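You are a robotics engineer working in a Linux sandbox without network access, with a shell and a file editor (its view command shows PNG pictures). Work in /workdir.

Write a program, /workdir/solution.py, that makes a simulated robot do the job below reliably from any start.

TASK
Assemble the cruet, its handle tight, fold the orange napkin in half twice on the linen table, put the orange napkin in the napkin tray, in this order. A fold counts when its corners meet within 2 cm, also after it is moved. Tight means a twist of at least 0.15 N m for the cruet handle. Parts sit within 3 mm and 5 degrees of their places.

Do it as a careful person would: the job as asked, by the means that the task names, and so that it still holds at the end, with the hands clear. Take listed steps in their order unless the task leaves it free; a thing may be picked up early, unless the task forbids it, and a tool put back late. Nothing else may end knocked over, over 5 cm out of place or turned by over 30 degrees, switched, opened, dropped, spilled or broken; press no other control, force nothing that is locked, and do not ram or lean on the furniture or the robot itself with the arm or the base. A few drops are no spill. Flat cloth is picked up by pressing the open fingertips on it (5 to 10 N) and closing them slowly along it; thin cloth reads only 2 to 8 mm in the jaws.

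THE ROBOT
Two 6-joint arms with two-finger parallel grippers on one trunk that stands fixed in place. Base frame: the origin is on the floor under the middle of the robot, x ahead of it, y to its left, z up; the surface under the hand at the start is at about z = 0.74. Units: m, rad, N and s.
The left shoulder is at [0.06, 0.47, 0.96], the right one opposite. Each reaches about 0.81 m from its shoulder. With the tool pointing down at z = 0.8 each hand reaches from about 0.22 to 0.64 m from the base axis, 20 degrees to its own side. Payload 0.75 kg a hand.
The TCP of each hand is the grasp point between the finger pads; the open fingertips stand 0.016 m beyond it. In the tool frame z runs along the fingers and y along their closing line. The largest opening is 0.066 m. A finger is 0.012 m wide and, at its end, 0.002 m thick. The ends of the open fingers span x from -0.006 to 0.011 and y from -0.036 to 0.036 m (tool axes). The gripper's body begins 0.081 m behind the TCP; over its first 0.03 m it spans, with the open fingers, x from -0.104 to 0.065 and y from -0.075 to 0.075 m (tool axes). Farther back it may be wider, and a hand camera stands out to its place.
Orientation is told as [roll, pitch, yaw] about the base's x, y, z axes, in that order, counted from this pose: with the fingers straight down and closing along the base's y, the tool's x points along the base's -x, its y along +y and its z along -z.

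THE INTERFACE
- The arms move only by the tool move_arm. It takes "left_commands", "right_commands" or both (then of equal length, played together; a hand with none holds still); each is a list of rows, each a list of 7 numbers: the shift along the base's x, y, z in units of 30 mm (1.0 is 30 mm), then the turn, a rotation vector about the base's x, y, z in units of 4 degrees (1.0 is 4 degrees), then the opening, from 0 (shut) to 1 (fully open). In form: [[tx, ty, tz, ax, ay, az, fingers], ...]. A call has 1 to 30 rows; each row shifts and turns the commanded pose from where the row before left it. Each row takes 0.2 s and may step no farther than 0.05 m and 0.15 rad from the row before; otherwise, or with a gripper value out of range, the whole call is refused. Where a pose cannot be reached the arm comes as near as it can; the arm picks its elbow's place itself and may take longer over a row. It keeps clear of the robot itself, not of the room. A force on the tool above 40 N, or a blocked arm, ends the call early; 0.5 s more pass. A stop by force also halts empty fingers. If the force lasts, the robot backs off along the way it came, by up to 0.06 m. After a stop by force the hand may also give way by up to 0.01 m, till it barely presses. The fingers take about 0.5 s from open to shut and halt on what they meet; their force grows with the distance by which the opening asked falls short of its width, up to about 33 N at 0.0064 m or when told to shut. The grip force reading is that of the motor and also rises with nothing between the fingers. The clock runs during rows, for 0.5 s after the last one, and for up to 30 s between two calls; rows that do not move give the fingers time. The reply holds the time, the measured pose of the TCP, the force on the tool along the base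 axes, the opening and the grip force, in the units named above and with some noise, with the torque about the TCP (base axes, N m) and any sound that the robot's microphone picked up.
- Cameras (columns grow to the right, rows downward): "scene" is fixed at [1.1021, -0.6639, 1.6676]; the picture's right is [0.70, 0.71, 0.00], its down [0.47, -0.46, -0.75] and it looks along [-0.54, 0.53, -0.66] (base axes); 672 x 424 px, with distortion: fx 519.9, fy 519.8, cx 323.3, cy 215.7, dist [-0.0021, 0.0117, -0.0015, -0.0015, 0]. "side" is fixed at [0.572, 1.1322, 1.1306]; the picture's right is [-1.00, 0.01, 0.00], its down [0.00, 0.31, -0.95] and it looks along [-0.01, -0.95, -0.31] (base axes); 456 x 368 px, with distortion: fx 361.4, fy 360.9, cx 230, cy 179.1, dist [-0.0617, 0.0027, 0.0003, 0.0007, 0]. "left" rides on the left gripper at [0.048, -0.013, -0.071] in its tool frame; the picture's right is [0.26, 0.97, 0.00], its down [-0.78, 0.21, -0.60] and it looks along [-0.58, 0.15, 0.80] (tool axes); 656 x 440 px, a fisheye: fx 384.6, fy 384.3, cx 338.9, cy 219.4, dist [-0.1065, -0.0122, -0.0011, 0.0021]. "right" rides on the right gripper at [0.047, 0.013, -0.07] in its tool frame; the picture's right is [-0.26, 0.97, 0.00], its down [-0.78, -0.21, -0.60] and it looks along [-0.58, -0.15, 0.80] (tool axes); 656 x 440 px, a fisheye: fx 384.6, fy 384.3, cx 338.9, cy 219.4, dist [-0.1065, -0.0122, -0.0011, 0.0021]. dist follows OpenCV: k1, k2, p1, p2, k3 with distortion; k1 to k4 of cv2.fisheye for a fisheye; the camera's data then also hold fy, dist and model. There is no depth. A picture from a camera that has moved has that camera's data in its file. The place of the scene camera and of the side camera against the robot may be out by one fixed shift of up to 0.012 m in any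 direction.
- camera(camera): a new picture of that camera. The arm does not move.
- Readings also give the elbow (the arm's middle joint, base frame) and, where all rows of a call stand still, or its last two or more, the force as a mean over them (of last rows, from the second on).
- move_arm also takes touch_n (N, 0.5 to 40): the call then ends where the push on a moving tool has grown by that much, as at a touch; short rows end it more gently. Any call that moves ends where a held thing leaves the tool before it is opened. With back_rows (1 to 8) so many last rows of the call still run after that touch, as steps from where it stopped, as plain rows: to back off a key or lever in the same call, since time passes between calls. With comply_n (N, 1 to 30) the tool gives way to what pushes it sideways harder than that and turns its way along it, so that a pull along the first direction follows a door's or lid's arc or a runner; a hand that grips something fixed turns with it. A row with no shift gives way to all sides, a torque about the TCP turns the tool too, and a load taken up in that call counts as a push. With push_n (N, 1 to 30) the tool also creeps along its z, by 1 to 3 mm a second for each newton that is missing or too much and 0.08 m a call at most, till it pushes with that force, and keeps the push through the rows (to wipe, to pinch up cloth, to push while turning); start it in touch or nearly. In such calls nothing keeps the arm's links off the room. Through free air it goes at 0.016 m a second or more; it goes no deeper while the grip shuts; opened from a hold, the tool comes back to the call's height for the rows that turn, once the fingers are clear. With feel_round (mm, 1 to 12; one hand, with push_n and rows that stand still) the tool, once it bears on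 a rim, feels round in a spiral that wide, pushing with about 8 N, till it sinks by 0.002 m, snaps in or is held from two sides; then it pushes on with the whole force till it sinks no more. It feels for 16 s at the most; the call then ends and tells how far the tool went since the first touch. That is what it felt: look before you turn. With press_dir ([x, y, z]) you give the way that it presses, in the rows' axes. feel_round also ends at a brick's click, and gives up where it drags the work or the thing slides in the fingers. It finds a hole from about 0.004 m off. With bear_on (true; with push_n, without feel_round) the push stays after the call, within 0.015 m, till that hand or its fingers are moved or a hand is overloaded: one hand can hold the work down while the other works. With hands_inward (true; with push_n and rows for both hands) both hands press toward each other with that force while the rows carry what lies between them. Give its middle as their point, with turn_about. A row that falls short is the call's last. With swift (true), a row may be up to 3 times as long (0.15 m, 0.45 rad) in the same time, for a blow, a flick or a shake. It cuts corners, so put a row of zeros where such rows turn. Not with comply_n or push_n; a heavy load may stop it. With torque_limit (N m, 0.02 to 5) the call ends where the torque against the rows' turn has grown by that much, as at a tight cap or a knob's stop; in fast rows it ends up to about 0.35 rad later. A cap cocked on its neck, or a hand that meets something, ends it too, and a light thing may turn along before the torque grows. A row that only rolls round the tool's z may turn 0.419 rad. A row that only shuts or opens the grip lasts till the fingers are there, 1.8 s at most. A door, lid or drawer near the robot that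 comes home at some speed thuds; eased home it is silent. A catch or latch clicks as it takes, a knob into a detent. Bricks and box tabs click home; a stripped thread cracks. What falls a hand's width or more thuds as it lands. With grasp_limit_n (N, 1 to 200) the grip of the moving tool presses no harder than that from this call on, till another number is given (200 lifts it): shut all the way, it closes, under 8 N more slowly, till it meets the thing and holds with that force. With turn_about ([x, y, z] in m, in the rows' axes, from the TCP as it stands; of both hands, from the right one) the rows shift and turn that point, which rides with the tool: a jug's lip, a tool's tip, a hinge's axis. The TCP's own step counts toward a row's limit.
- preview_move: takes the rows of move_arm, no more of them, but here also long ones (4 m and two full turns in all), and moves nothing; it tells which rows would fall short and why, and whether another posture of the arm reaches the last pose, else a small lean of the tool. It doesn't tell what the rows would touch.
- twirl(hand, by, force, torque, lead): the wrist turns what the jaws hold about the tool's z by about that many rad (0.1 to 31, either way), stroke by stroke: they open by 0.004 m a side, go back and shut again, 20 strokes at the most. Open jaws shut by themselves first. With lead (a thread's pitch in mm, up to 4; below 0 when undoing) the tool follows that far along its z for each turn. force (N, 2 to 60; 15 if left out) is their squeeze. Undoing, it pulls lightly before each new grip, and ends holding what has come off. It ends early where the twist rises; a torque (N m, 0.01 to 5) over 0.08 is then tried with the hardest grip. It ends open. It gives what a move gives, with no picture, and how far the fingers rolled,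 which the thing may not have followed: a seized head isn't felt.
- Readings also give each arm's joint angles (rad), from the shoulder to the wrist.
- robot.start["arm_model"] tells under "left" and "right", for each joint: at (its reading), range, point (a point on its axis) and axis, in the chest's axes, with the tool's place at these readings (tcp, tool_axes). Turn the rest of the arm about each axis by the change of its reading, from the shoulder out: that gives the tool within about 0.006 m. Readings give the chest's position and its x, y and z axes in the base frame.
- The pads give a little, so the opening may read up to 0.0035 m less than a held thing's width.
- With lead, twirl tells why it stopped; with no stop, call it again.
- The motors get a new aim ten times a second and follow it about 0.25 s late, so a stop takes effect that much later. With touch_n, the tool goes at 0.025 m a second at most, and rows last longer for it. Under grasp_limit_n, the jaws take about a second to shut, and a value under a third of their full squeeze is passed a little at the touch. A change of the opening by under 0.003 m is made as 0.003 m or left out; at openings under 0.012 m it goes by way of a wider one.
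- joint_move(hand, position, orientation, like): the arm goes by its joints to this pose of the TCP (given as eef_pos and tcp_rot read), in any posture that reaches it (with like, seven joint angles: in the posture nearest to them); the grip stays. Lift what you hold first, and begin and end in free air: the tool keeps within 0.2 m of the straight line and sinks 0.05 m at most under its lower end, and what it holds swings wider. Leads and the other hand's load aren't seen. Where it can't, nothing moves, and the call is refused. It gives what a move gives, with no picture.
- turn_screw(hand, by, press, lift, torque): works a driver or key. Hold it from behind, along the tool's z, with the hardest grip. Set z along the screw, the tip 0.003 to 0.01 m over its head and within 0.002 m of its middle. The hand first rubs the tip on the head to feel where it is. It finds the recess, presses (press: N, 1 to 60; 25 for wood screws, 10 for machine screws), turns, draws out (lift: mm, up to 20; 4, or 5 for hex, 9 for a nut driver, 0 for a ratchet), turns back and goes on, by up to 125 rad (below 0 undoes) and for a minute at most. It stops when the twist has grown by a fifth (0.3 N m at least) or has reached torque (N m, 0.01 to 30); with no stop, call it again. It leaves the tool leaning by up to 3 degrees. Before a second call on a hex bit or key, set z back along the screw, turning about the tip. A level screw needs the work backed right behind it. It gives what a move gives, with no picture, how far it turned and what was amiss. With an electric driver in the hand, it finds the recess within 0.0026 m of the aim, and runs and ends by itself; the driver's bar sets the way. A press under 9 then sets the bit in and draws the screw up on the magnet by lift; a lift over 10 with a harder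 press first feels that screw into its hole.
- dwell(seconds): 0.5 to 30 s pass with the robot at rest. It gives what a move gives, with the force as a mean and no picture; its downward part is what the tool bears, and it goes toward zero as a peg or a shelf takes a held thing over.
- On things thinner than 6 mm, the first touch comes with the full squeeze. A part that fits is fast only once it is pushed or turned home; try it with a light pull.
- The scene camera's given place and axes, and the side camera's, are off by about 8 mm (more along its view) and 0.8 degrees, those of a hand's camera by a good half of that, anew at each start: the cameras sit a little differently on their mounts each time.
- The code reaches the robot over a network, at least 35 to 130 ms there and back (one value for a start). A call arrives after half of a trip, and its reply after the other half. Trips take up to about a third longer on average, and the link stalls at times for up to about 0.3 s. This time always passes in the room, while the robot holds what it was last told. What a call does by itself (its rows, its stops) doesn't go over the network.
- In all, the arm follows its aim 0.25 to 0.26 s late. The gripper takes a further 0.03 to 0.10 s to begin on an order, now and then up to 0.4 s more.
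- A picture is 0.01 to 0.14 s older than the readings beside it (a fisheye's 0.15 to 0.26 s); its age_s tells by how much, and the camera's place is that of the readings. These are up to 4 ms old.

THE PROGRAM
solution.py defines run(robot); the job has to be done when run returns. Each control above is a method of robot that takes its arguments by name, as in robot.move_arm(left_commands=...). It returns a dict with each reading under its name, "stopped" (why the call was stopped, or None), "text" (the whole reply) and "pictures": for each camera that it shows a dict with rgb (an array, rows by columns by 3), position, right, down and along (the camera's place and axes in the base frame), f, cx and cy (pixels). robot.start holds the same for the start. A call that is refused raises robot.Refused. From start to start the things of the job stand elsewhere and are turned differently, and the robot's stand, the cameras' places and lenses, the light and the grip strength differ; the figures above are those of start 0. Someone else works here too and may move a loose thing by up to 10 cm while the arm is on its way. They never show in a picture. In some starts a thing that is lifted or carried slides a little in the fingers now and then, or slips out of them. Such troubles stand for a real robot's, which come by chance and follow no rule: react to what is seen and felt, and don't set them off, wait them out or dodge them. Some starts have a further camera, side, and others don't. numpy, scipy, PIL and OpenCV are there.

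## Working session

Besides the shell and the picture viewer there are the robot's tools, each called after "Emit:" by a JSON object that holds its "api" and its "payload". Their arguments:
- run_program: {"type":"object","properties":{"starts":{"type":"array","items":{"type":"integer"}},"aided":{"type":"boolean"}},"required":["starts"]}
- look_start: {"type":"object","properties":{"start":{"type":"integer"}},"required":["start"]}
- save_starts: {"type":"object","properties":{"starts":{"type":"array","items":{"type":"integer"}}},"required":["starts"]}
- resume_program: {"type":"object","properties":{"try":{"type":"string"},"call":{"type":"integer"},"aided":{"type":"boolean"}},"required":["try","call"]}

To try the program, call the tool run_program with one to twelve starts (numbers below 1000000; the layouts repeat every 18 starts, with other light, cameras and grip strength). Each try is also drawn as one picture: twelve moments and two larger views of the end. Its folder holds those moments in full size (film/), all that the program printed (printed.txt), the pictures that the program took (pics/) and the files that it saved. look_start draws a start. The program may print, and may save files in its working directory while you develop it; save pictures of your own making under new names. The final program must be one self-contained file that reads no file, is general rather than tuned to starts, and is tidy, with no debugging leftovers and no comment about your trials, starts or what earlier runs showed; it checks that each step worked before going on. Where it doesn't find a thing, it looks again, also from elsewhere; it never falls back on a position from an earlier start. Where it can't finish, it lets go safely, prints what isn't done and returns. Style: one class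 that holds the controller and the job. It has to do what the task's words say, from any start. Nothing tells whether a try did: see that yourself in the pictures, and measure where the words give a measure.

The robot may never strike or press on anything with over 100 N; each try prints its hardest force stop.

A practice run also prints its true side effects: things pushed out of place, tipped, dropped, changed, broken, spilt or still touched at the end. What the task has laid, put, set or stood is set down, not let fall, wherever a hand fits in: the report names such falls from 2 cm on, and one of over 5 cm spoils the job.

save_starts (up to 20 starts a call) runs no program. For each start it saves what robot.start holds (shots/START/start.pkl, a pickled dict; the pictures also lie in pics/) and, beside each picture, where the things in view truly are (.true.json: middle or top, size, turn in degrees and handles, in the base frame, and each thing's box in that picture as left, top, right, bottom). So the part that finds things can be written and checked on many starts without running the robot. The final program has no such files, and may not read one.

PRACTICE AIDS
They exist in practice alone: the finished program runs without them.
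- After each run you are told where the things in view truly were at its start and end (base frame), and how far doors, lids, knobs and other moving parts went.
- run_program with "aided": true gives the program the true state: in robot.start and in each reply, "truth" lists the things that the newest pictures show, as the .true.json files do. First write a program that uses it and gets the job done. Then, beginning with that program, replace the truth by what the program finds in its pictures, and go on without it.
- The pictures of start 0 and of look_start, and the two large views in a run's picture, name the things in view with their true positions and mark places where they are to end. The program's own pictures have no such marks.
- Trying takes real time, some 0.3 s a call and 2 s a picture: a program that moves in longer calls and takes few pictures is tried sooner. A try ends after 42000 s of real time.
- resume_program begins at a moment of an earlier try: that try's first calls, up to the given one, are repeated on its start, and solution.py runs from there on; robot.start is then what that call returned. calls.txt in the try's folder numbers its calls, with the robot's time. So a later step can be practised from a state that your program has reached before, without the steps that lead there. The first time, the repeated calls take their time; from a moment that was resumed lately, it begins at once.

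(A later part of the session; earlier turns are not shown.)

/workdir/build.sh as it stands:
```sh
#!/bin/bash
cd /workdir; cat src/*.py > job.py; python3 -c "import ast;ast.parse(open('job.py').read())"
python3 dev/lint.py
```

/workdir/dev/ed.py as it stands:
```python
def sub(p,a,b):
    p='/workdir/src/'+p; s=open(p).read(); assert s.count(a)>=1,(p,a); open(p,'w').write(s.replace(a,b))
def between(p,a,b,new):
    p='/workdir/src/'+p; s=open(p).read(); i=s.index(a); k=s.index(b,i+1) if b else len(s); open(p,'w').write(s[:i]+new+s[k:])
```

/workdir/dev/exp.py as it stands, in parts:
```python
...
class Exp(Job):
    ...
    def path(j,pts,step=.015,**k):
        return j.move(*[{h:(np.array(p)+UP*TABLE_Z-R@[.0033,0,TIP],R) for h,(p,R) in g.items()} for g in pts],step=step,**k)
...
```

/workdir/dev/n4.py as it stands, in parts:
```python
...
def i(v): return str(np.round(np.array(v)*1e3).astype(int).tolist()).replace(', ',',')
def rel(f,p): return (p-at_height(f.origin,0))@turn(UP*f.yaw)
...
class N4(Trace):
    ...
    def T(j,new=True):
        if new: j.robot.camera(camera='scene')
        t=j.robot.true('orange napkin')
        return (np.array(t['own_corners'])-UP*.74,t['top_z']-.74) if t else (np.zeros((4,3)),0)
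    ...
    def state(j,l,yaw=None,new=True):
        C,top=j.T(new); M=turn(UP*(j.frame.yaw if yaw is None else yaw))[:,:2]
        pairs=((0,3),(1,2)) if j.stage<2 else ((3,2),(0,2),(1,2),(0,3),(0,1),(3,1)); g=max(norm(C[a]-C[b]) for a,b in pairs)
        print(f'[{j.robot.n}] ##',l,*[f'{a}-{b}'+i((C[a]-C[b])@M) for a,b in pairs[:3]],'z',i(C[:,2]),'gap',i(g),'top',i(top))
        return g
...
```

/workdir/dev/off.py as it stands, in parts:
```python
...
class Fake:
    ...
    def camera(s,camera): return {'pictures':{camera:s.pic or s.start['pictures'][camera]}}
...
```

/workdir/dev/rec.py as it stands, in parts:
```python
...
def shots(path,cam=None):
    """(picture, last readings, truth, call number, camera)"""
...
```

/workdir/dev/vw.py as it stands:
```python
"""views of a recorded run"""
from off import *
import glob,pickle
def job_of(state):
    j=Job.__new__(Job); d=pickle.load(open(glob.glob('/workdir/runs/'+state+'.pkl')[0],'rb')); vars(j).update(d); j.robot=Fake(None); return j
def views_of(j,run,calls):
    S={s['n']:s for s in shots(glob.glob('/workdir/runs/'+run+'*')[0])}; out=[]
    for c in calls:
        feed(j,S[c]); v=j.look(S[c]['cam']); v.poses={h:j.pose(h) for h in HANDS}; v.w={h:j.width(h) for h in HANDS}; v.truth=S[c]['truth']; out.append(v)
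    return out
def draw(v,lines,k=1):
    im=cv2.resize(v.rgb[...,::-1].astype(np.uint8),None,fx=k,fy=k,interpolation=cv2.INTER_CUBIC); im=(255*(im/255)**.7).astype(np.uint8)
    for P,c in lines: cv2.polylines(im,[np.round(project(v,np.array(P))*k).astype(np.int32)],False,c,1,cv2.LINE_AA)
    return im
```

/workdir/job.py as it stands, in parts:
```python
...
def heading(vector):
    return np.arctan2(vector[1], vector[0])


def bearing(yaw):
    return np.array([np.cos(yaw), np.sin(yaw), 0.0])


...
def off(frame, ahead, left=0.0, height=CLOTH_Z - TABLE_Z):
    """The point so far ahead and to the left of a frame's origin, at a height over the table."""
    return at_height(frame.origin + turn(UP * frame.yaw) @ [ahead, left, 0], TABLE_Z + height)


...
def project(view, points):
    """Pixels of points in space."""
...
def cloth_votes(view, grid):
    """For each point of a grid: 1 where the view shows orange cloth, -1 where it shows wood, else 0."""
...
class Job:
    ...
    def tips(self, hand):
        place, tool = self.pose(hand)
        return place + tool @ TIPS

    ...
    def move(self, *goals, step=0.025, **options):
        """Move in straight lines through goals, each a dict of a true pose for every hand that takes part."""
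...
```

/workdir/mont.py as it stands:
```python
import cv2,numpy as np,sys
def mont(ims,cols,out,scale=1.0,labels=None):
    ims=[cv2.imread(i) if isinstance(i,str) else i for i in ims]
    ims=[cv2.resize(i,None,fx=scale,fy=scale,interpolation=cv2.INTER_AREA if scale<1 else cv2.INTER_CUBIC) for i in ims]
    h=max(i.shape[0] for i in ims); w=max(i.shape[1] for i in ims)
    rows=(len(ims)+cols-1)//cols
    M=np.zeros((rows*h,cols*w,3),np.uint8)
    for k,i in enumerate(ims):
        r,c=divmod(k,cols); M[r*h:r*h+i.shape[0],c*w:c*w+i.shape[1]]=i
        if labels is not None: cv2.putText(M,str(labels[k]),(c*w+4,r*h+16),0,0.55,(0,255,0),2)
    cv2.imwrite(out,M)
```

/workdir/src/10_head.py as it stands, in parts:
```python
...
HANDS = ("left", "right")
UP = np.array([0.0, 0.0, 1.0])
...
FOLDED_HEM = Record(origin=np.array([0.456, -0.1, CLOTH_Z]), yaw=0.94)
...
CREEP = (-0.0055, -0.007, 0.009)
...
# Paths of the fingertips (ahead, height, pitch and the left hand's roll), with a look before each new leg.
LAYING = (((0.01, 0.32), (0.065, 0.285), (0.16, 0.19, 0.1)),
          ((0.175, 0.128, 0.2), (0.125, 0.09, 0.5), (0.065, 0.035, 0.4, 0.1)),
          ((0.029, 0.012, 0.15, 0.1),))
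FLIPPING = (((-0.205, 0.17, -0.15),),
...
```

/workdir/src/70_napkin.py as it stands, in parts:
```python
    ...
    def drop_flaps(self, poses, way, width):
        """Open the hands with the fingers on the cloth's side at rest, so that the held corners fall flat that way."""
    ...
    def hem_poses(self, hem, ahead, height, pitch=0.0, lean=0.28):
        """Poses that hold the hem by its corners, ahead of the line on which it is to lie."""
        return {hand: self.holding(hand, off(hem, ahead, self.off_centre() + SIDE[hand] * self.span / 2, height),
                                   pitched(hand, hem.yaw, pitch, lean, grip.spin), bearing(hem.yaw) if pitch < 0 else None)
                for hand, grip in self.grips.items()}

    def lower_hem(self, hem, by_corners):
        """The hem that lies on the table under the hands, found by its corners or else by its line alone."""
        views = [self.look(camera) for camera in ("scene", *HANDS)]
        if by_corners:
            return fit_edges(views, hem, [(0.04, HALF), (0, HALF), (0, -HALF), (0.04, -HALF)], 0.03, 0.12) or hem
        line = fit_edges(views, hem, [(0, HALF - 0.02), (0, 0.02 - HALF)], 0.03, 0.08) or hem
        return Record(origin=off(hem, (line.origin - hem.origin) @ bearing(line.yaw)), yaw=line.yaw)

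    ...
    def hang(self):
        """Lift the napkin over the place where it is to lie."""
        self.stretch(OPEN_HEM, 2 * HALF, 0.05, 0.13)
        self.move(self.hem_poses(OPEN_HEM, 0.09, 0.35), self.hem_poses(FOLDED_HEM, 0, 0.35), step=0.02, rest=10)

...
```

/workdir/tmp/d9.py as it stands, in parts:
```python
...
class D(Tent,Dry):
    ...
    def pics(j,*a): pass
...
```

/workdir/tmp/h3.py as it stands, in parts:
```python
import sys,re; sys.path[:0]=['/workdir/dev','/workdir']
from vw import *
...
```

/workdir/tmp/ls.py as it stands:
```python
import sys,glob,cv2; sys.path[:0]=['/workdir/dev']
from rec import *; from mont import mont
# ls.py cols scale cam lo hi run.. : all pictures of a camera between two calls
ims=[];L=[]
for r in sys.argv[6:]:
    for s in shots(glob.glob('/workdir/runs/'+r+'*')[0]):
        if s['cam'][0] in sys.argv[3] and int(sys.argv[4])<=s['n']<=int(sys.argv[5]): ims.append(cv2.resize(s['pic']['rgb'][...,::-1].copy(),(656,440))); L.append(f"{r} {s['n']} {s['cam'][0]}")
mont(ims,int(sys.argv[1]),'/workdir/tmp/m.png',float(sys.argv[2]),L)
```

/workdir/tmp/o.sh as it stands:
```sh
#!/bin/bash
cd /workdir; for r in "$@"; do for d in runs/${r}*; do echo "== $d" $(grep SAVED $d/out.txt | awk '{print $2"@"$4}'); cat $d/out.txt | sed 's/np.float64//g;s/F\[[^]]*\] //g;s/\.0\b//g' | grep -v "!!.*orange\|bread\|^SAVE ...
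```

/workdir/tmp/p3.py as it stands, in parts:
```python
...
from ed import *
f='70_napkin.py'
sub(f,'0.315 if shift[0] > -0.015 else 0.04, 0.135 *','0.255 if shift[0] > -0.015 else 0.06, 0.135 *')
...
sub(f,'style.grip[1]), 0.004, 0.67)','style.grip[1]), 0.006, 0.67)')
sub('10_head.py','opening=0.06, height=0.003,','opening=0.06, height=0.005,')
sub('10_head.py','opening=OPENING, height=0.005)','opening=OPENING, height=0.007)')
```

View /workdir/tmp/m.png

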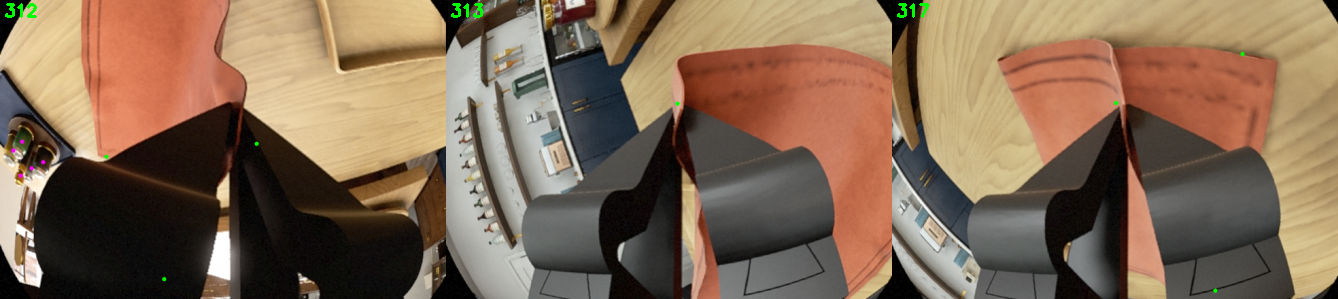

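```bash
cd /workdir; cat > tmp/p4.py <<'E'
import sys; sys.path[:0]=['/workdir/dev']
from ed import *
sub('10_head.py','(((0.01, 0.32), (0.065, 0.285),','(((-0.02, 0.342), (0.06, 0.292),')
sub('10_head.py','((0.029, 0.012, 0.15, 0.1),))','((0.029, 0.012, 0.15),))')
sub('70_napkin.py','self.hem_poses(FOLDED_HEM, 0, 0.35)','self.hem_poses(FOLDED_HEM, -0.02, 0.35)')
E
python3 tmp/p4.py; ./build.sh; cat > solution.py <<'E'
import sys; sys.path[:0]=['/workdir/dev']
from n4 import *
def run(robot):
    j=N4(robot,'143_start20/hang')
    j.move(j.hem_poses(FOLDED_HEM, -0.02, 0.35), step=0.01, rest=10)
    hem = Record(origin=off(FOLDED_HEM, 0.003, -0.008), yaw=FOLDED_HEM.yaw + 0.015)
    for index, leg in enumerate(LAYING):
        hem = j.lower_hem(hem, index > 1) if index else hem
        aim = Record(origin=off(hem, *CREEP[:2]), yaw=hem.yaw + CREEP[2])
        for pts in ([leg] if not index else [[p] for p in leg]):
            j.move(*[j.hem_poses(aim, *point) for point in pts], step=0.012)
            j.pics('right'); C=j.T()[0]; print(j.robot.n,pts[-1],i(rel(hem,C)),*[i(rel(hem,j.tips(h)-.74*UP)) for h in HANDS])
    j.drop_flaps(j.hem_poses(aim, *LAYING[-1][-1]), -bearing(hem.yaw), 0.04); j.stage=1; j.state('fold1')
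E
```

```text
(no output)
```

Emit:
{"api": "resume_program", "payload": {"try": "143_start20", "call": 383, "aided": true}}

```text
start 20: the program ran to its end; ended at 692 s after 26 calls; force stops 0; side effects: none; picture: runs/152_start20/film.png
truly, at the start (base frame, m): salt pot middle [0.355, -0.272, 0.775], turned -90.0 degrees; pepper pot middle [0.355, -0.342, 0.775], turned -90.0 degrees; oregano pot middle [0.433, -0.45, 0.775], turned -90.0 degrees; mustard pot middle [0.352, -0.418, 0.775], turned -90.0 degrees; cruet column middle [0.5, -0.45, 0.771], turned -90.0 degrees; cruet handle middle [0.55, -0.42, 0.764], turned -90.0 degrees; orange napkin middle [0.46, -0.042, 0.741], its own corners [[0.285, 0.139, 0.741], [0.283, -0.217, 0.741], [0.634, -0.219, 0.741], [0.637, 0.128, 0.741]], 97% lying open; linen table top [0.545, -0.02, 0.74], turned -90.0 degrees; napkin tray top [0.445, 0.32, 0.745], turned -90.0 degrees
truly, at the end (base frame, m): salt pot middle [0.461, -0.388, 0.787], turned 132.0 degrees; pepper pot middle [0.527, -0.379, 0.787], turned 163.0 degrees; oregano pot middle [0.519, -0.313, 0.787], turned 110.0 degrees; mustard pot middle [0.452, -0.322, 0.787], turned -142.0 degrees; cruet column middle [0.49, -0.35, 0.783], turned -180.0 degrees; cruet handle middle [0.49, -0.35, 0.831], turned -137.0 degrees; orange napkin middle [0.498, -0.056, 0.741], its own corners [[0.307, -0.041, 0.741], [0.607, -0.222, 0.741], [0.603, -0.222, 0.741], [0.303, -0.032, 0.741]], 51% lying open; linen table top [0.545, -0.02, 0.74], turned -90.0 degrees; napkin tray top [0.445, 0.32, 0.745], turned -90.0 degrees; cruet stand middle [0.49, -0.35, 0.783], turned -172.0 degrees; cruet tray middle [0.447, -0.36, 0.746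], turned -90.0 degrees; napkin tray middle [0.445, 0.32, 0.755], turned -90.0 degrees
```

```bash
cd /workdir && rm tmp/m.png; tmp/o.sh 151; python3 tmp/ls.py 4 0.5 r 384 430 151
```

```text
== runs/151*grep: runs/151*/out.txt: No such file or directory
cat: 'runs/151*/out.txt': No such file or directory
Traceback (most recent call last):
  File "/workdir/tmp/ls.py", line 6, in <module>
    for s in shots(glob.glob('/workdir/runs/'+r+'*')[0]):
                   ~~~~~~~~~~~~~~~~~~~~~~~~~~~~~~~~~^^^
IndexError: list index out of range
```

View /workdir/tmp/m.png

```text
The path /workdir/tmp/m.png does not exist. Please provide a valid path.
```

```bash
cd /workdir; tmp/o.sh 152; python3 tmp/ls.py 4 0.5 r 384 430 152
```

```text
== runs/152_start20
387 (0.16, 0.19, 0.1) [[142,173,220],[132,-178,207],[-13,-178,1],[-16,175,1]] [154,154,190] [158,-163,191]
[390] fit 0.57 moved [-11,-15] 0 true
393 (0.175, 0.128, 0.2) [[156,174,158],[149,-178,145],[-2,-178,1],[-5,175,1]] [170,155,128] [175,-162,129]
396 (0.125, 0.09, 0.5) [[97,172,118],[101,-182,106],[-1,-178,1],[-5,175,1]] [118,154,92] [122,-163,89]
399 (0.065, 0.035, 0.4, 0.1) [[41,167,65],[46,-180,58],[-3,-180,1],[-12,175,1]] [60,154,35] [62,-163,35]
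[402] fit 0.54 moved [-4,-3] 24 true 3[-4,1] 2[-4,0]
405 (0.029, 0.012, 0.15) [[13,171,44],[14,-185,34],[-7,-180,1],[-16,176,1]] [24,153,14] [26,-164,12]
[406] drop w[16,16] r 1[14,6,-28] at[26,-164,12] l 0[9,-6,-35] at[24,153,14] 
[409] ## fold1 0-3[-5,-8] 1-2[2,-3] z [1,1,1,1] gap 10 top 7
```

View /workdir/tmp/m.png

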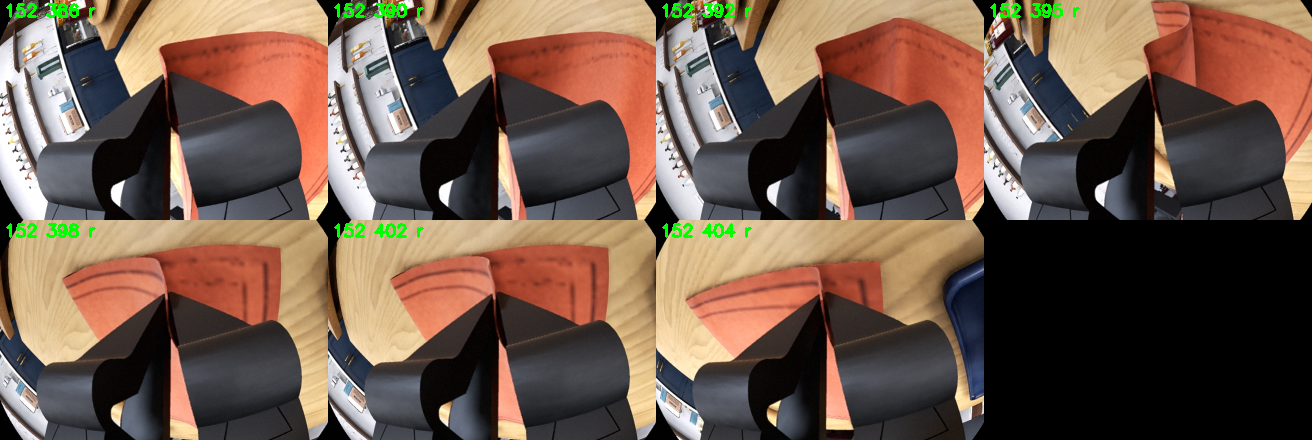

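```bash
cd /workdir && rm -f tmp/m.png; cat > tmp/h4.py <<'E'
import sys,re; sys.path[:0]=['/workdir/dev','/workdir']
from vw import *
from mont import mont
ims=[];L=[]
for d in sorted(sum([glob.glob('/workdir/runs/'+r+'*') for r in sys.argv[1:]],[])):
    r=d[14:]; txt=open(d+'/out.txt').read(); m=re.search(r'SAVED hang call (\d+)',txt)
    if not m: continue
    j=job_of(r+'/hang'); V=views_of(j,r,[s['n'] for s in shots(d) if s['n']>int(m[1])][3:6]); o=[]
    C=np.array([t for t in V[0].truth if 'orange' in t['name']][0]['own_corners']); T=Record(origin=C[2:].mean(0),yaw=heading(C[3]-C[2])-np.pi/2)
    for v in V[1:]:
        A=np.arange(.14,.23,.001)
        for inset in (.008,.03):
            votes=cloth_votes(v,np.array([[off(T,a,SIDE[v.camera]*(HALF-inset),.004) for a in A]]))[0]; o.append(int(A[votes>0].max(initial=0)*1e3) if (votes<0).any() else '-')
        p=project(v,np.array([off(T,.15,SIDE[v.camera]*(HALF-.01),.004)]))[0]; ims.append(cv2.getRectSubPix(v.rgb[...,::-1].astype(np.uint8),(220,130),tuple(map(float,p)))); L.append(r[1:3]+r[9:]+v.camera[0])
    print(r,*o,re.search(r'## fold1 (.*) z.*(top.*)',txt).expand(r'\1 \2'),re.findall(r'\d\[-?\d+,-?\d+,(-?\d+)\] at',txt.split('SAVED hang')[1])[:2][::-1])
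mont(ims,6,'/workdir/tmp/m.png',1.,L)
E
python3 tmp/h4.py 142 143
```

```text
142_start19 175 175 177 177 0-3[-12,-7] 1-2[-1,-2] top 15 ['-31', '-32']
142_start21 177 180 195 195 0-3[-6,-5] 1-2[-1,-1] top 5 ['-32', '-30']
142_start23 188 190 196 197 0-3[-12,-8] 1-2[1,-7] top 15 ['-35', '-28']
142_start27 181 178 176 177 0-3[-7,12] 1-2[-18,7] top 19 ['-26', '-29']
142_start30 183 179 210 208 0-3[-19,-10] 1-2[-5,-6] top 15 ['-33', '-31']
142_start34 177 179 203 203 0-3[-7,-6] 1-2[0,-1] top 6 ['-33', '-31']
143_start18 194 194 165 166 0-3[-6,-6] 1-2[1,0] top 7 ['-32', '-32']
143_start20 187 187 191 188 0-3[25,-6] 1-2[30,-2] top 5 ['-35', '-29']
143_start22 0 191 164 165 0-3[-4,-6] 1-2[-18,-4] top 18 ['-29', '-28']
143_start27 198 194 202 199 0-3[8,-20] 1-2[0,14] top 21 ['-16', '-19']
143_start30 194 194 174 173 0-3[-6,0] 1-2[1,3] top 6 ['-32', '-31']
```

View /workdir/tmp/m.png

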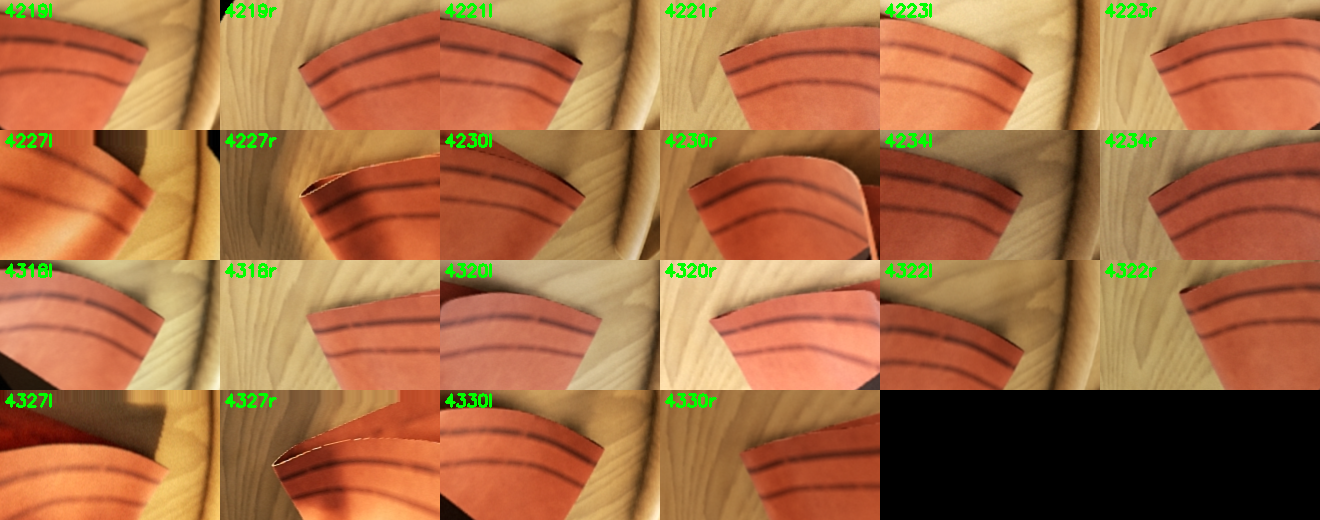

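```bash
cd /workdir && ./build.sh && wc -l job.py && cat tmp/whole.py && cat tmp/s.sh && cat src/80_run.py
```

```text
1620 job.py
import sys; sys.path[:0]=['/workdir/dev']
from n4 import *
def run(robot): N4(robot).run()
#!/bin/bash
# very short report
cd /workdir; for r in "$@"; do for d in runs/${r}*; do echo "== $d" $(grep SAVED $d/out.txt | grep -v "fit_part\|tighten" | awk '{print $2"@"$4}'); grep "##\|FAIL\|\*\*\|!!\|False\|NO FIT\|Error\|Stopped" $d/out.txt | grep -v "!!.*cruet handle\|!!.*orange\|bread\|torque grew\|held[34]\|${SKIP:-zzzz}" | sed "s/\.0\b//g;s/ hand out of reach, approached as far as the arm can/ OOR/;s/out of reach, approached as far as the arm can/OOR/" | sed "s,: row [0-9]* (row [0-9]*: the arm would,,;s,; short by.*,," | cut -c1-120 | head -${HEAD:-12}; done; done
    # ---- The whole job ----

    def persist(self, step):
        """Do a step, beginning anew when the napkin was missed."""
        for attempts_left in (3, 2, 1, 0):
            try:
                return step()
            except Missed:
                if not attempts_left:
                    raise
                self.set_down()

    def run(self):
        steps = [("looking round", self.survey), ("assembling the cruet", self.assemble_cruet),
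                 ("the napkin's first fold", self.first_fold), ("its second fold", self.second_fold),
                 ("putting it in the napkin tray", self.put_away)]
        try:
            while steps:
                self.persist(steps[0][1])
                steps.pop(0)
            print("The cruet is assembled and the folded napkin lies in its tray.")
        except (Unfinished, self.robot.Refused) as trouble:
            print(f"Stopped because {trouble}. Not done: {', '.join(name for name, _ in steps)}.")
            self.set_down()
        self.stand_back()


def run(robot):
    Job(robot).run()
```

```bash
cd /workdir && cat src/70_napkin.py
```

```text
    # ---- Taking hold of cloth ----

    def press(self, hand, pose):
        """Go down from a pose until the fingertips press with about 7 N; returns the place that they are kept from."""
        self.settle(hand, pose, TIPS, 0.0015)
        level, depth = self.tips(hand)[2], 0.012
        for _ in range(4):
            self.lower(hand, depth, step=0.004)
            level -= depth
            depth = 0.0045 - (self.tips(hand)[2] - level)
            if depth < 0.0008:
                break
        return at_height(self.tips(hand), level)

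    def outward(self, hand, place):
        return bearing(heading(place - self.arms[hand].true.points[0]))

    def shut(self, hand, poses, openings):
        """Shut the fingers slowly on the napkin while the hand goes through poses."""
        self.taken[hand] = poses[-1]
        if self.follow({hand: poses}, rest=5, openings=openings):
            self.set_opening([hand], 0, rows=6)

    def pinch(self, hand, poses, openings, give=0.0):
        """Press the fingertips down from the first pose and shut them slowly, along the others."""
        (place, tool), self.arms[hand].opening = poses[0], openings[0]
        self.move({hand: (place + 0.06 * UP, tool)})
        self.check_unmoved([hand])
        self.move({hand: (place + 0.005 * UP, tool)}, step=0.02)
        shift = self.press(hand, poses[0]) - place - tool @ TIPS + give - 0.003 * self.outward(hand, place)
        self.shut(hand, [(place + shift, tool) for place, tool in poses], openings)
        self.check_hold([hand])

    def nip(self, hand, spot, yaw):
        """Pinch up a pleat that runs along yaw."""
        self.pinch(hand, [self.tips_at(hand, spot + 0.009 * UP, pointing_down(yaw))] * 7, np.linspace(0.044, 0, 7))

    def scoop(self, hand, spot, yaw, slope):
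        """Take up an edge on the left of yaw: one finger rests on a spot while the other sweeps the edge up to it."""
        openings = np.linspace(0.062, 0, 9)
        poses = [self.tips_at(hand, off(Record(origin=spot, yaw=yaw), 0, opening / 2, 0.01),
                              turn(-tilt * bearing(yaw)) @ pointing_down(yaw))
                 for opening, tilt in zip(openings, slope + np.linspace(0.01, 0.05, 9))]
        self.pinch(hand, poses, openings, 0.003 * bearing(yaw - np.pi / 2))

    def spade_pose(self, hand, corner, style, ahead, aside, height=0.006, progress=1.0, swivel=0.0):
        """The pose with one finger slanting above the other, the lower one's tip ahead and inboard of a corner."""
        side, roll = SIDE[hand], np.interp(progress, (0, 1), style.rolls)
        yaw = corner.yaw - side * (style.slant + 0.8 * roll + swivel)
        tool = pitched(hand, yaw, style.pitch - swivel / 8, 0.0, style.spin - side * roll)
        tips = off(corner, ahead, -side * aside, height) + (style.opening / 2 + 0.002) * upper_side(tool)
        return tips - tool @ TIPS, tool

    def slip_under(self, hand, corner, style, entry):
        """Slip the lower finger under a raised edge, so far from its corner, and slide it to where it is to grip."""
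        self.arms[hand].opening = style.opening
        goals = [{hand: self.spade_pose(hand, corner, style, *point)} for point in (
            (-0.02, entry - 0.008, 0.035, 0), (-0.022, entry, style.height, 0), (0.018, entry, style.height, 0),
            (0.018, max(entry - 0.04, style.grip[1]), 0.006, 0.67), style.grip)]
        self.move(*goals[:2])
        self.move(*goals[2:], step=0.01)

    def margin(self, hand, corner, style):
        """How far the cloth reaches outward from the lower finger; somewhat too far if its edge is out of sight."""
        (ahead, aside), outward = style.grip, np.arange(0, 0.045, 0.001)
        line = np.array([[off(corner, ahead + 0.01, SIDE[hand] * (out - aside), 0.007) for out in outward]])
        votes = cloth_votes(self.look(hand), line)[0]
        return outward[votes > 0].max(initial=0 if (votes < 0).any() else aside + 0.012)

    def grip_corner(self, hand, corner, style):
        """Shift along the edge that lies on the lower finger until its corner is where it should be, and grip."""
        for _ in range(4):
            excess = self.margin(hand, corner, style) - style.grip[1]
            shift = excess if abs(excess) > 0.0055 else 0.0
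            if shift:
                corner.origin = off(corner, 0, SIDE[hand] * shift)
                self.move({hand: self.spade_pose(hand, corner, style, *style.grip)}, step=0.005)
            if shift <= 0:
                break
        self.grips[hand] = Record(margin=style.grip[1] + excess - shift, spin=style.spin)
        self.shut_on_lower_finger(hand, corner, style)

    def shut_on_lower_finger(self, hand, corner, style):
        place, tool = self.spade_pose(hand, corner, style, *style.grip, swivel=style.swivel)
        if style.swivel:
            self.move({hand: (place, tool)}, step=0.01)
        openings = np.linspace(style.opening, 0, 7)
        self.shut(hand, [(place + (opening - style.opening) / 2 * upper_side(tool), tool) for opening in openings], openings)

    def hover(self, hand, corner, style, height):
        spot = off(corner, 0, SIDE[hand] * (height - 0.05), height)
        self.move({hand: self.holding(hand, spot, pitched(hand, corner.yaw, 0.15, style.lean, style.spin))}, step=0.035)

    def find_corner(self, hand, corner, style):
        """The place of a corner, seen from close above."""
        side, self.arms[hand].opening = SIDE[hand], OPENING
        self.hover(hand, corner, style, 0.06)
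        seen = fit_edges([self.look(hand)], corner, [(0.06, 0), (0, 0), (0, -0.04 * side)][::side], 0.05, 0.5)
        if not seen:
            raise Missed("a corner of the napkin is not where it should be")
        return seen.origin

    def take_corner(self, hand, corner, raised, style):
        """Grip a corner flat, by way of a point of its hem that the other hand has raised; returns the corner."""
        for closeness in (1.0, 0.85):
            place = self.find_corner(hand, corner, style)
            corner = Record(origin=place, yaw=heading(raised - place) + SIDE[hand] * np.pi / 2)
            self.check_hold(set(HANDS) - {hand})
            self.slip_under(hand, corner, style, norm((raised - place)[:2]) - closeness * style.gap)
            self.grip_corner(hand, corner, style)
            if self.holds_cloth(hand):
                return corner
            self.lift_off([hand])
        raise Missed("a corner of the napkin could not be gripped")

    def holding(self, hand, spot, tool, way=None):
        """The pose with the fingertips at a spot, leaning that way, or from the shoulder, as far as it takes to reach."""
        axis = np.cross(self.outward(hand, spot) if way is None else way, UP)
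        poses = [(spot - leaning @ TIPS, leaning) for leaning in (turn(lean * axis) @ tool for lean in np.arange(0, 1.1, 0.03))]
        return next((pose for pose in poses if self.reaches(hand, pose)), poses[-1])

    def holds_cloth(self, hand):
        return 0.0008 < self.width(hand) < 0.014

    def check_hold(self, hands):
        if not all(map(self.holds_cloth, hands)):
            raise Missed("the napkin is not in the fingers")

    def drop_flaps(self, poses, way, width):
        """Open the hands with the fingers on the cloth's side at rest, so that the held corners fall flat that way."""
        openings = np.linspace(0, width, 5)
        paths = {}
        for hand, (place, tool) in poses.items():
            aside = at_height(tool[:, 1] * np.sign(tool[:, 1] @ way), abs(tool[2, 1]))
            paths[hand] = [self.holding(hand, place + tool @ TIPS + opening / 2 * aside, tool) for opening in openings]
        self.follow(paths, rest=3, openings=openings)
        self.lift_off(poses, 0.004 * way)

    def lift_off(self, hands, shift=0.0):
        self.move(*[{hand: self.holding(hand, self.tips(hand) + shift + rise * UP, self.pose(hand)[1]) for hand in hands}
                    for rise in (0.005, 0.08)], step=0.015)

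    def let_go(self, hands):
        self.set_opening(hands, 0.06)
        self.lift_off(hands)

    def set_down(self):
        """Take what the hands hold of the napkin back to where they took it, let it go and draw the hands out."""
        poses = {hand: (place + 0.015 * UP, tool) for hand, (place, tool) in self.taken.items()
                 if self.arms[hand].opening == 0 and self.holds_cloth(hand)}
        for hand in set(HANDS) - set(poses):
            self.draw_out(hand)
        if poses:
            self.move(poses, step=0.015, touch_n=15)
            self.set_opening(poses, 0.035)
        for hand in poses:
            self.draw_out(hand)

    def draw_out(self, hand):
        self.lift_off([hand], -0.045 * at_height(self.pose(hand)[1][:, 2], 0))

    # ---- Folding the napkin ----

    def slide_napkin(self, hem):
        """Draw the open napkin by its leading half until its near hem lies where both hands can slip under it."""
        def at(hand, frame, height):
            spot = off(frame, 0.255 if shift[0] > -0.015 else 0.06, 0.135 * SIDE[hand], height)
            return self.tips_at(hand, spot, pointing_down(heading(self.outward(hand, spot))))

        shift, spin = OPEN_HEM.origin - hem.origin, OPEN_HEM.yaw - hem.yaw
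        self.set_opening(HANDS, 0.015, rows=1)
        self.move({hand: at(hand, hem, 0.07) for hand in HANDS})
        self.check_unmoved(HANDS)
        self.move({hand: at(hand, hem, 0.02) for hand in HANDS})
        frames = [Record(origin=hem.origin + t * shift, yaw=hem.yaw + t * spin) for t in np.linspace(0, 1, 20)]
        levels = {hand: self.press(hand, at(hand, hem, 0.01))[2] - TABLE_Z for hand in HANDS}
        self.follow({hand: [at(hand, frame, levels[hand]) for frame in frames] for hand in HANDS}, push_n=4)
        self.lift_off(HANDS)

    def take_hem(self, hem):
        """Take the near hem by its corners: each hand in turn raises it for the other."""
        self.nip("left", off(hem, 0.012), hem.yaw)
        tool = turn(-0.65 * bearing(hem.yaw)) @ pointing_down(hem.yaw - 0.25)
        self.move({"left": self.holding("left", off(hem, 0.02, 0, 0.06), tool)}, step=0.015)
        corner = Record(origin=off(hem, -0.015, -0.135), yaw=hem.yaw - 0.1)
        self.take_corner("right", corner, off(hem, 0.008), UNDER_PLEAT)
        self.let_go(["left"])
        corner = Record(origin=off(hem, -0.02, 0.13), yaw=hem.yaw + 0.1)
        self.hover("left", corner, UNDER_CORNER, 0.1)
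        self.move({"right": self.holding("right", RAISED_CORNER, pitched("right", 0.3, -0.1, 0.3))})
        self.take_corner("left", corner, RAISED_CORNER - [0.022, 0, 0], UNDER_CORNER)

    def off_centre(self):
        """How far left of the held hem's middle the middle between the hands is."""
        return (self.grips["right"].margin - self.grips["left"].margin) / 2

    def hem_poses(self, hem, ahead, height, pitch=0.0, lean=0.28):
        """Poses that hold the hem by its corners, ahead of the line on which it is to lie."""
        return {hand: self.holding(hand, off(hem, ahead, self.off_centre() + SIDE[hand] * self.span / 2, height),
                                   pitched(hand, hem.yaw, pitch, lean, grip.spin), bearing(hem.yaw) if pitch < 0 else None)
                for hand, grip in self.grips.items()}

    def lower_hem(self, hem, by_corners):
        """The hem that lies on the table under the hands, found by its corners or else by its line alone."""
        views = [self.look(camera) for camera in ("scene", *HANDS)]
        if by_corners:
            return fit_edges(views, hem, [(0.04, HALF), (0, HALF), (0, -HALF), (0.04, -HALF)], 0.03, 0.12) or hem
        line = fit_edges(views, hem, [(0, HALF - 0.02), (0, 0.02 - HALF)], 0.03, 0.08) or hem
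        return Record(origin=off(hem, (line.origin - hem.origin) @ bearing(line.yaw)), yaw=line.yaw)

    def stretch(self, hem, length, *point):
        """Part the hands until the edge between them holds them back."""
        for self.span in length - sum(grip.margin for grip in self.grips.values()) + np.arange(-0.012, 0.05, 0.007):
            self.move(self.hem_poses(hem, *point), step=0.018, rest=2)
            lag = self.span - norm(self.tips("left") - self.tips("right"))
            if lag > 0.005:
                break
        self.span -= lag - 0.002
        self.check_hold(HANDS)

    def hang(self):
        """Lift the napkin over the place where it is to lie."""
        self.stretch(OPEN_HEM, 2 * HALF, 0.05, 0.13)
        self.move(self.hem_poses(OPEN_HEM, 0.09, 0.35), self.hem_poses(FOLDED_HEM, -0.02, 0.35), step=0.02, rest=10)

    def lay_folded(self):
        """Lay the lower half of the hanging napkin down and bring the upper half back over it."""
        hem = Record(origin=off(FOLDED_HEM, 0.003, -0.008), yaw=FOLDED_HEM.yaw + 0.015)
        for index, leg in enumerate(LAYING):
            self.check_hold(HANDS)
            hem = self.lower_hem(hem, index > 1) if index else hem
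            aim = Record(origin=off(hem, *CREEP[:2]), yaw=hem.yaw + CREEP[2])
            self.move(*[self.hem_poses(aim, *point) for point in leg], step=0.012)
        self.drop_flaps(self.hem_poses(aim, *LAYING[-1][-1]), -bearing(hem.yaw), 0.04)

    def take_pair(self, fold, pair):
        """The left hand scoops up the fold and raises the strip's end for the right to grip its two open corners."""
        fold.origin = self.find_corner("left", fold, UNDER_PAIR)
        self.scoop("left", off(fold, 0.017, -0.048), fold.yaw, -0.025)
        top = off(fold, 0.023, -0.07, 0.06)
        self.move({"left": self.holding("left", top, turn(-0.55 * bearing(fold.yaw)) @ pointing_down(fold.yaw))}, step=0.015)
        pair.origin = self.take_corner("right", pair, top - 0.02 * bearing(fold.yaw), UNDER_FOLD).origin

    def take_fold(self, fold, pair):
        """The left hand lets the fold go and grips its corner flat, by way of the hem that the right now raises."""
        tool = pitched("right", pair.yaw + UNDER_FOLD.slant + UNDER_FOLD.swivel, 0.7, 0.0, -0.1)
        poses = {"left": self.holding("left", off(fold, 0.015, -0.055, 0.04), self.pose("left")[1])}
        self.move({"right": self.holding("right", off(pair, *UNDER_FOLD.grip, 0.02), tool), **poses}, step=0.01)
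        self.drop_flaps(poses, bearing(fold.yaw + np.pi / 2), 0.05)
        fold = Record(origin=off(fold, -0.015, -0.01), yaw=fold.yaw)
        self.hover("left", fold, UNDER_PAIR, 0.08)
        self.move({"right": self.holding("right", off(pair, 0.024, 0.046, 0.06), tool)}, step=0.01)
        self.take_corner("left", fold, off(pair, 0.004, 0.046), UNDER_PAIR)

    def far_end(self, end, radius):
        """The strip's end that lies on the table, found by its two free corners."""
        half = STRIP / 2
        views, pair = [self.look(camera) for camera in ("scene", *HANDS)], Record(origin=off(end, 0, -half), yaw=end.yaw)
        pair = fit_edges(views, pair, [(-0.08, 0), (0, 0), (0, 0.16)], radius, 4 * radius) or pair
        return Record(origin=off(pair, 0.003, 0.021 + self.span / 2 - self.off_centre()), yaw=pair.yaw + 0.01)

    def flip_end(self):
        """Draw the strip within reach by its near end and turn that end over onto the far one."""
        end = FAR_END
        self.stretch(end, STRIP, -0.17, 0.09, 0.2, 0.42)
        for leg, radius in zip(FLIPPING, (0.0, 0.07, 0.03)):
            self.check_hold(HANDS)
            end = self.far_end(end, radius) if radius else end
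            self.move(*[self.hem_poses(end, *point, 0.42) for point in leg], step=0.012)
        self.drop_flaps(self.hem_poses(end, *FLIPPING[-1][-1], 0.42), bearing(end.yaw), 0.04)

    def near_hem(self):
        napkin = self.find_napkin(SPREAD)
        return Record(origin=napkin.corners[:2].mean(0), yaw=heading(napkin.corners[0] - napkin.corners[1]) - np.pi / 2)

    def first_fold(self):
        hem = self.near_hem()
        for slack in (0.015, 0.03):
            if norm(hem.origin - OPEN_HEM.origin) > slack or abs(hem.yaw - OPEN_HEM.yaw) > 3.5 * slack:
                self.slide_napkin(hem)
                hem = self.near_hem()
        self.take_hem(hem)
        self.hang()
        self.lay_folded()
        self.find_napkin(HALVED)

    def second_fold(self):
        strip = self.find_napkin(HALVED)
        fold, pair = [Record(origin=corner, yaw=strip.yaw) for corner in strip.corners[:2]]
        self.take_pair(fold, pair)
        self.take_fold(fold, pair)
        self.flip_end()
        self.find_napkin(QUARTERED)

    # ---- Putting the napkin away ----

    def take_side(self, square):
        """Grip all layers flat at the middle of the first fold, which the right hand raises by the second."""
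        spine = Record(origin=square.corners[0], yaw=square.yaw)
        side = Record(origin=off(spine, HALF), yaw=spine.yaw - np.pi / 2)
        self.scoop("right", off(spine, 0.045, -0.028), spine.yaw + np.pi / 2, 0.03)
        self.move({"right": self.holding("right", off(spine, 0.04, -0.035, 0.055), pitched("right", spine.yaw, 0.55, 0.4))}, step=0.01)
        self.move({"left": self.spade_pose("left", side, UNDER_SIDE, -0.08, 0.06, 0.12)}, step=0.035)
        self.slip_under("left", side, UNDER_SIDE, 0.105)
        self.move({"right": self.holding("right", off(spine, 0.04, -0.035, 0.02), pitched("right", spine.yaw, 0.55, 0.4))}, step=0.01)
        self.shut_on_lower_finger("left", side, UNDER_SIDE)
        self.check_hold(["left"])
        self.drop_flaps({"right": self.pose("right")}, -bearing(spine.yaw), 0.05)
        self.move({"right": self.holding("right", off(spine, 0, -0.25, 0.22), pointing_down(0.9))}, step=0.04)
        return side

    def lay_in_tray(self, side, tray):
        """Draw the folded napkin over the tray's rim and lay it down on the floor of the tray."""
        def at(spot, yaw, pitch):
            return {"left": self.holding("left", spot, pitched("left", yaw, pitch, 0.0, UNDER_SIDE.spin))}

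        path = [at(off(tray, ahead, 0, height), tray.yaw - np.pi, pitch) for ahead, height, pitch in CARRYING]
        self.move(at(self.tips("left") + 0.03 * UP, side.yaw, 0.7), *path, step=0.012)
        self.drop_flaps(path[-1], bearing(tray.yaw), 0.03)

    def put_away(self):
        tray = self.find_tray()
        side = self.take_side(self.find_napkin(QUARTERED))
        again = square_rim([self.look("scene")], tray.origin)
        if again and again.merit > SURE and norm(again.origin - tray.origin) > 0.012:
            tray = again
        self.lay_in_tray(side, tray)
        inside = (self.find_napkin(QUARTERED).points - tray.origin) @ turn(UP * tray.yaw)[:, :2]
        if np.mean(np.abs(inside).max(1) < RIM / 2) < 0.95:
            raise Unfinished("the napkin is not within the tray's rim")
```

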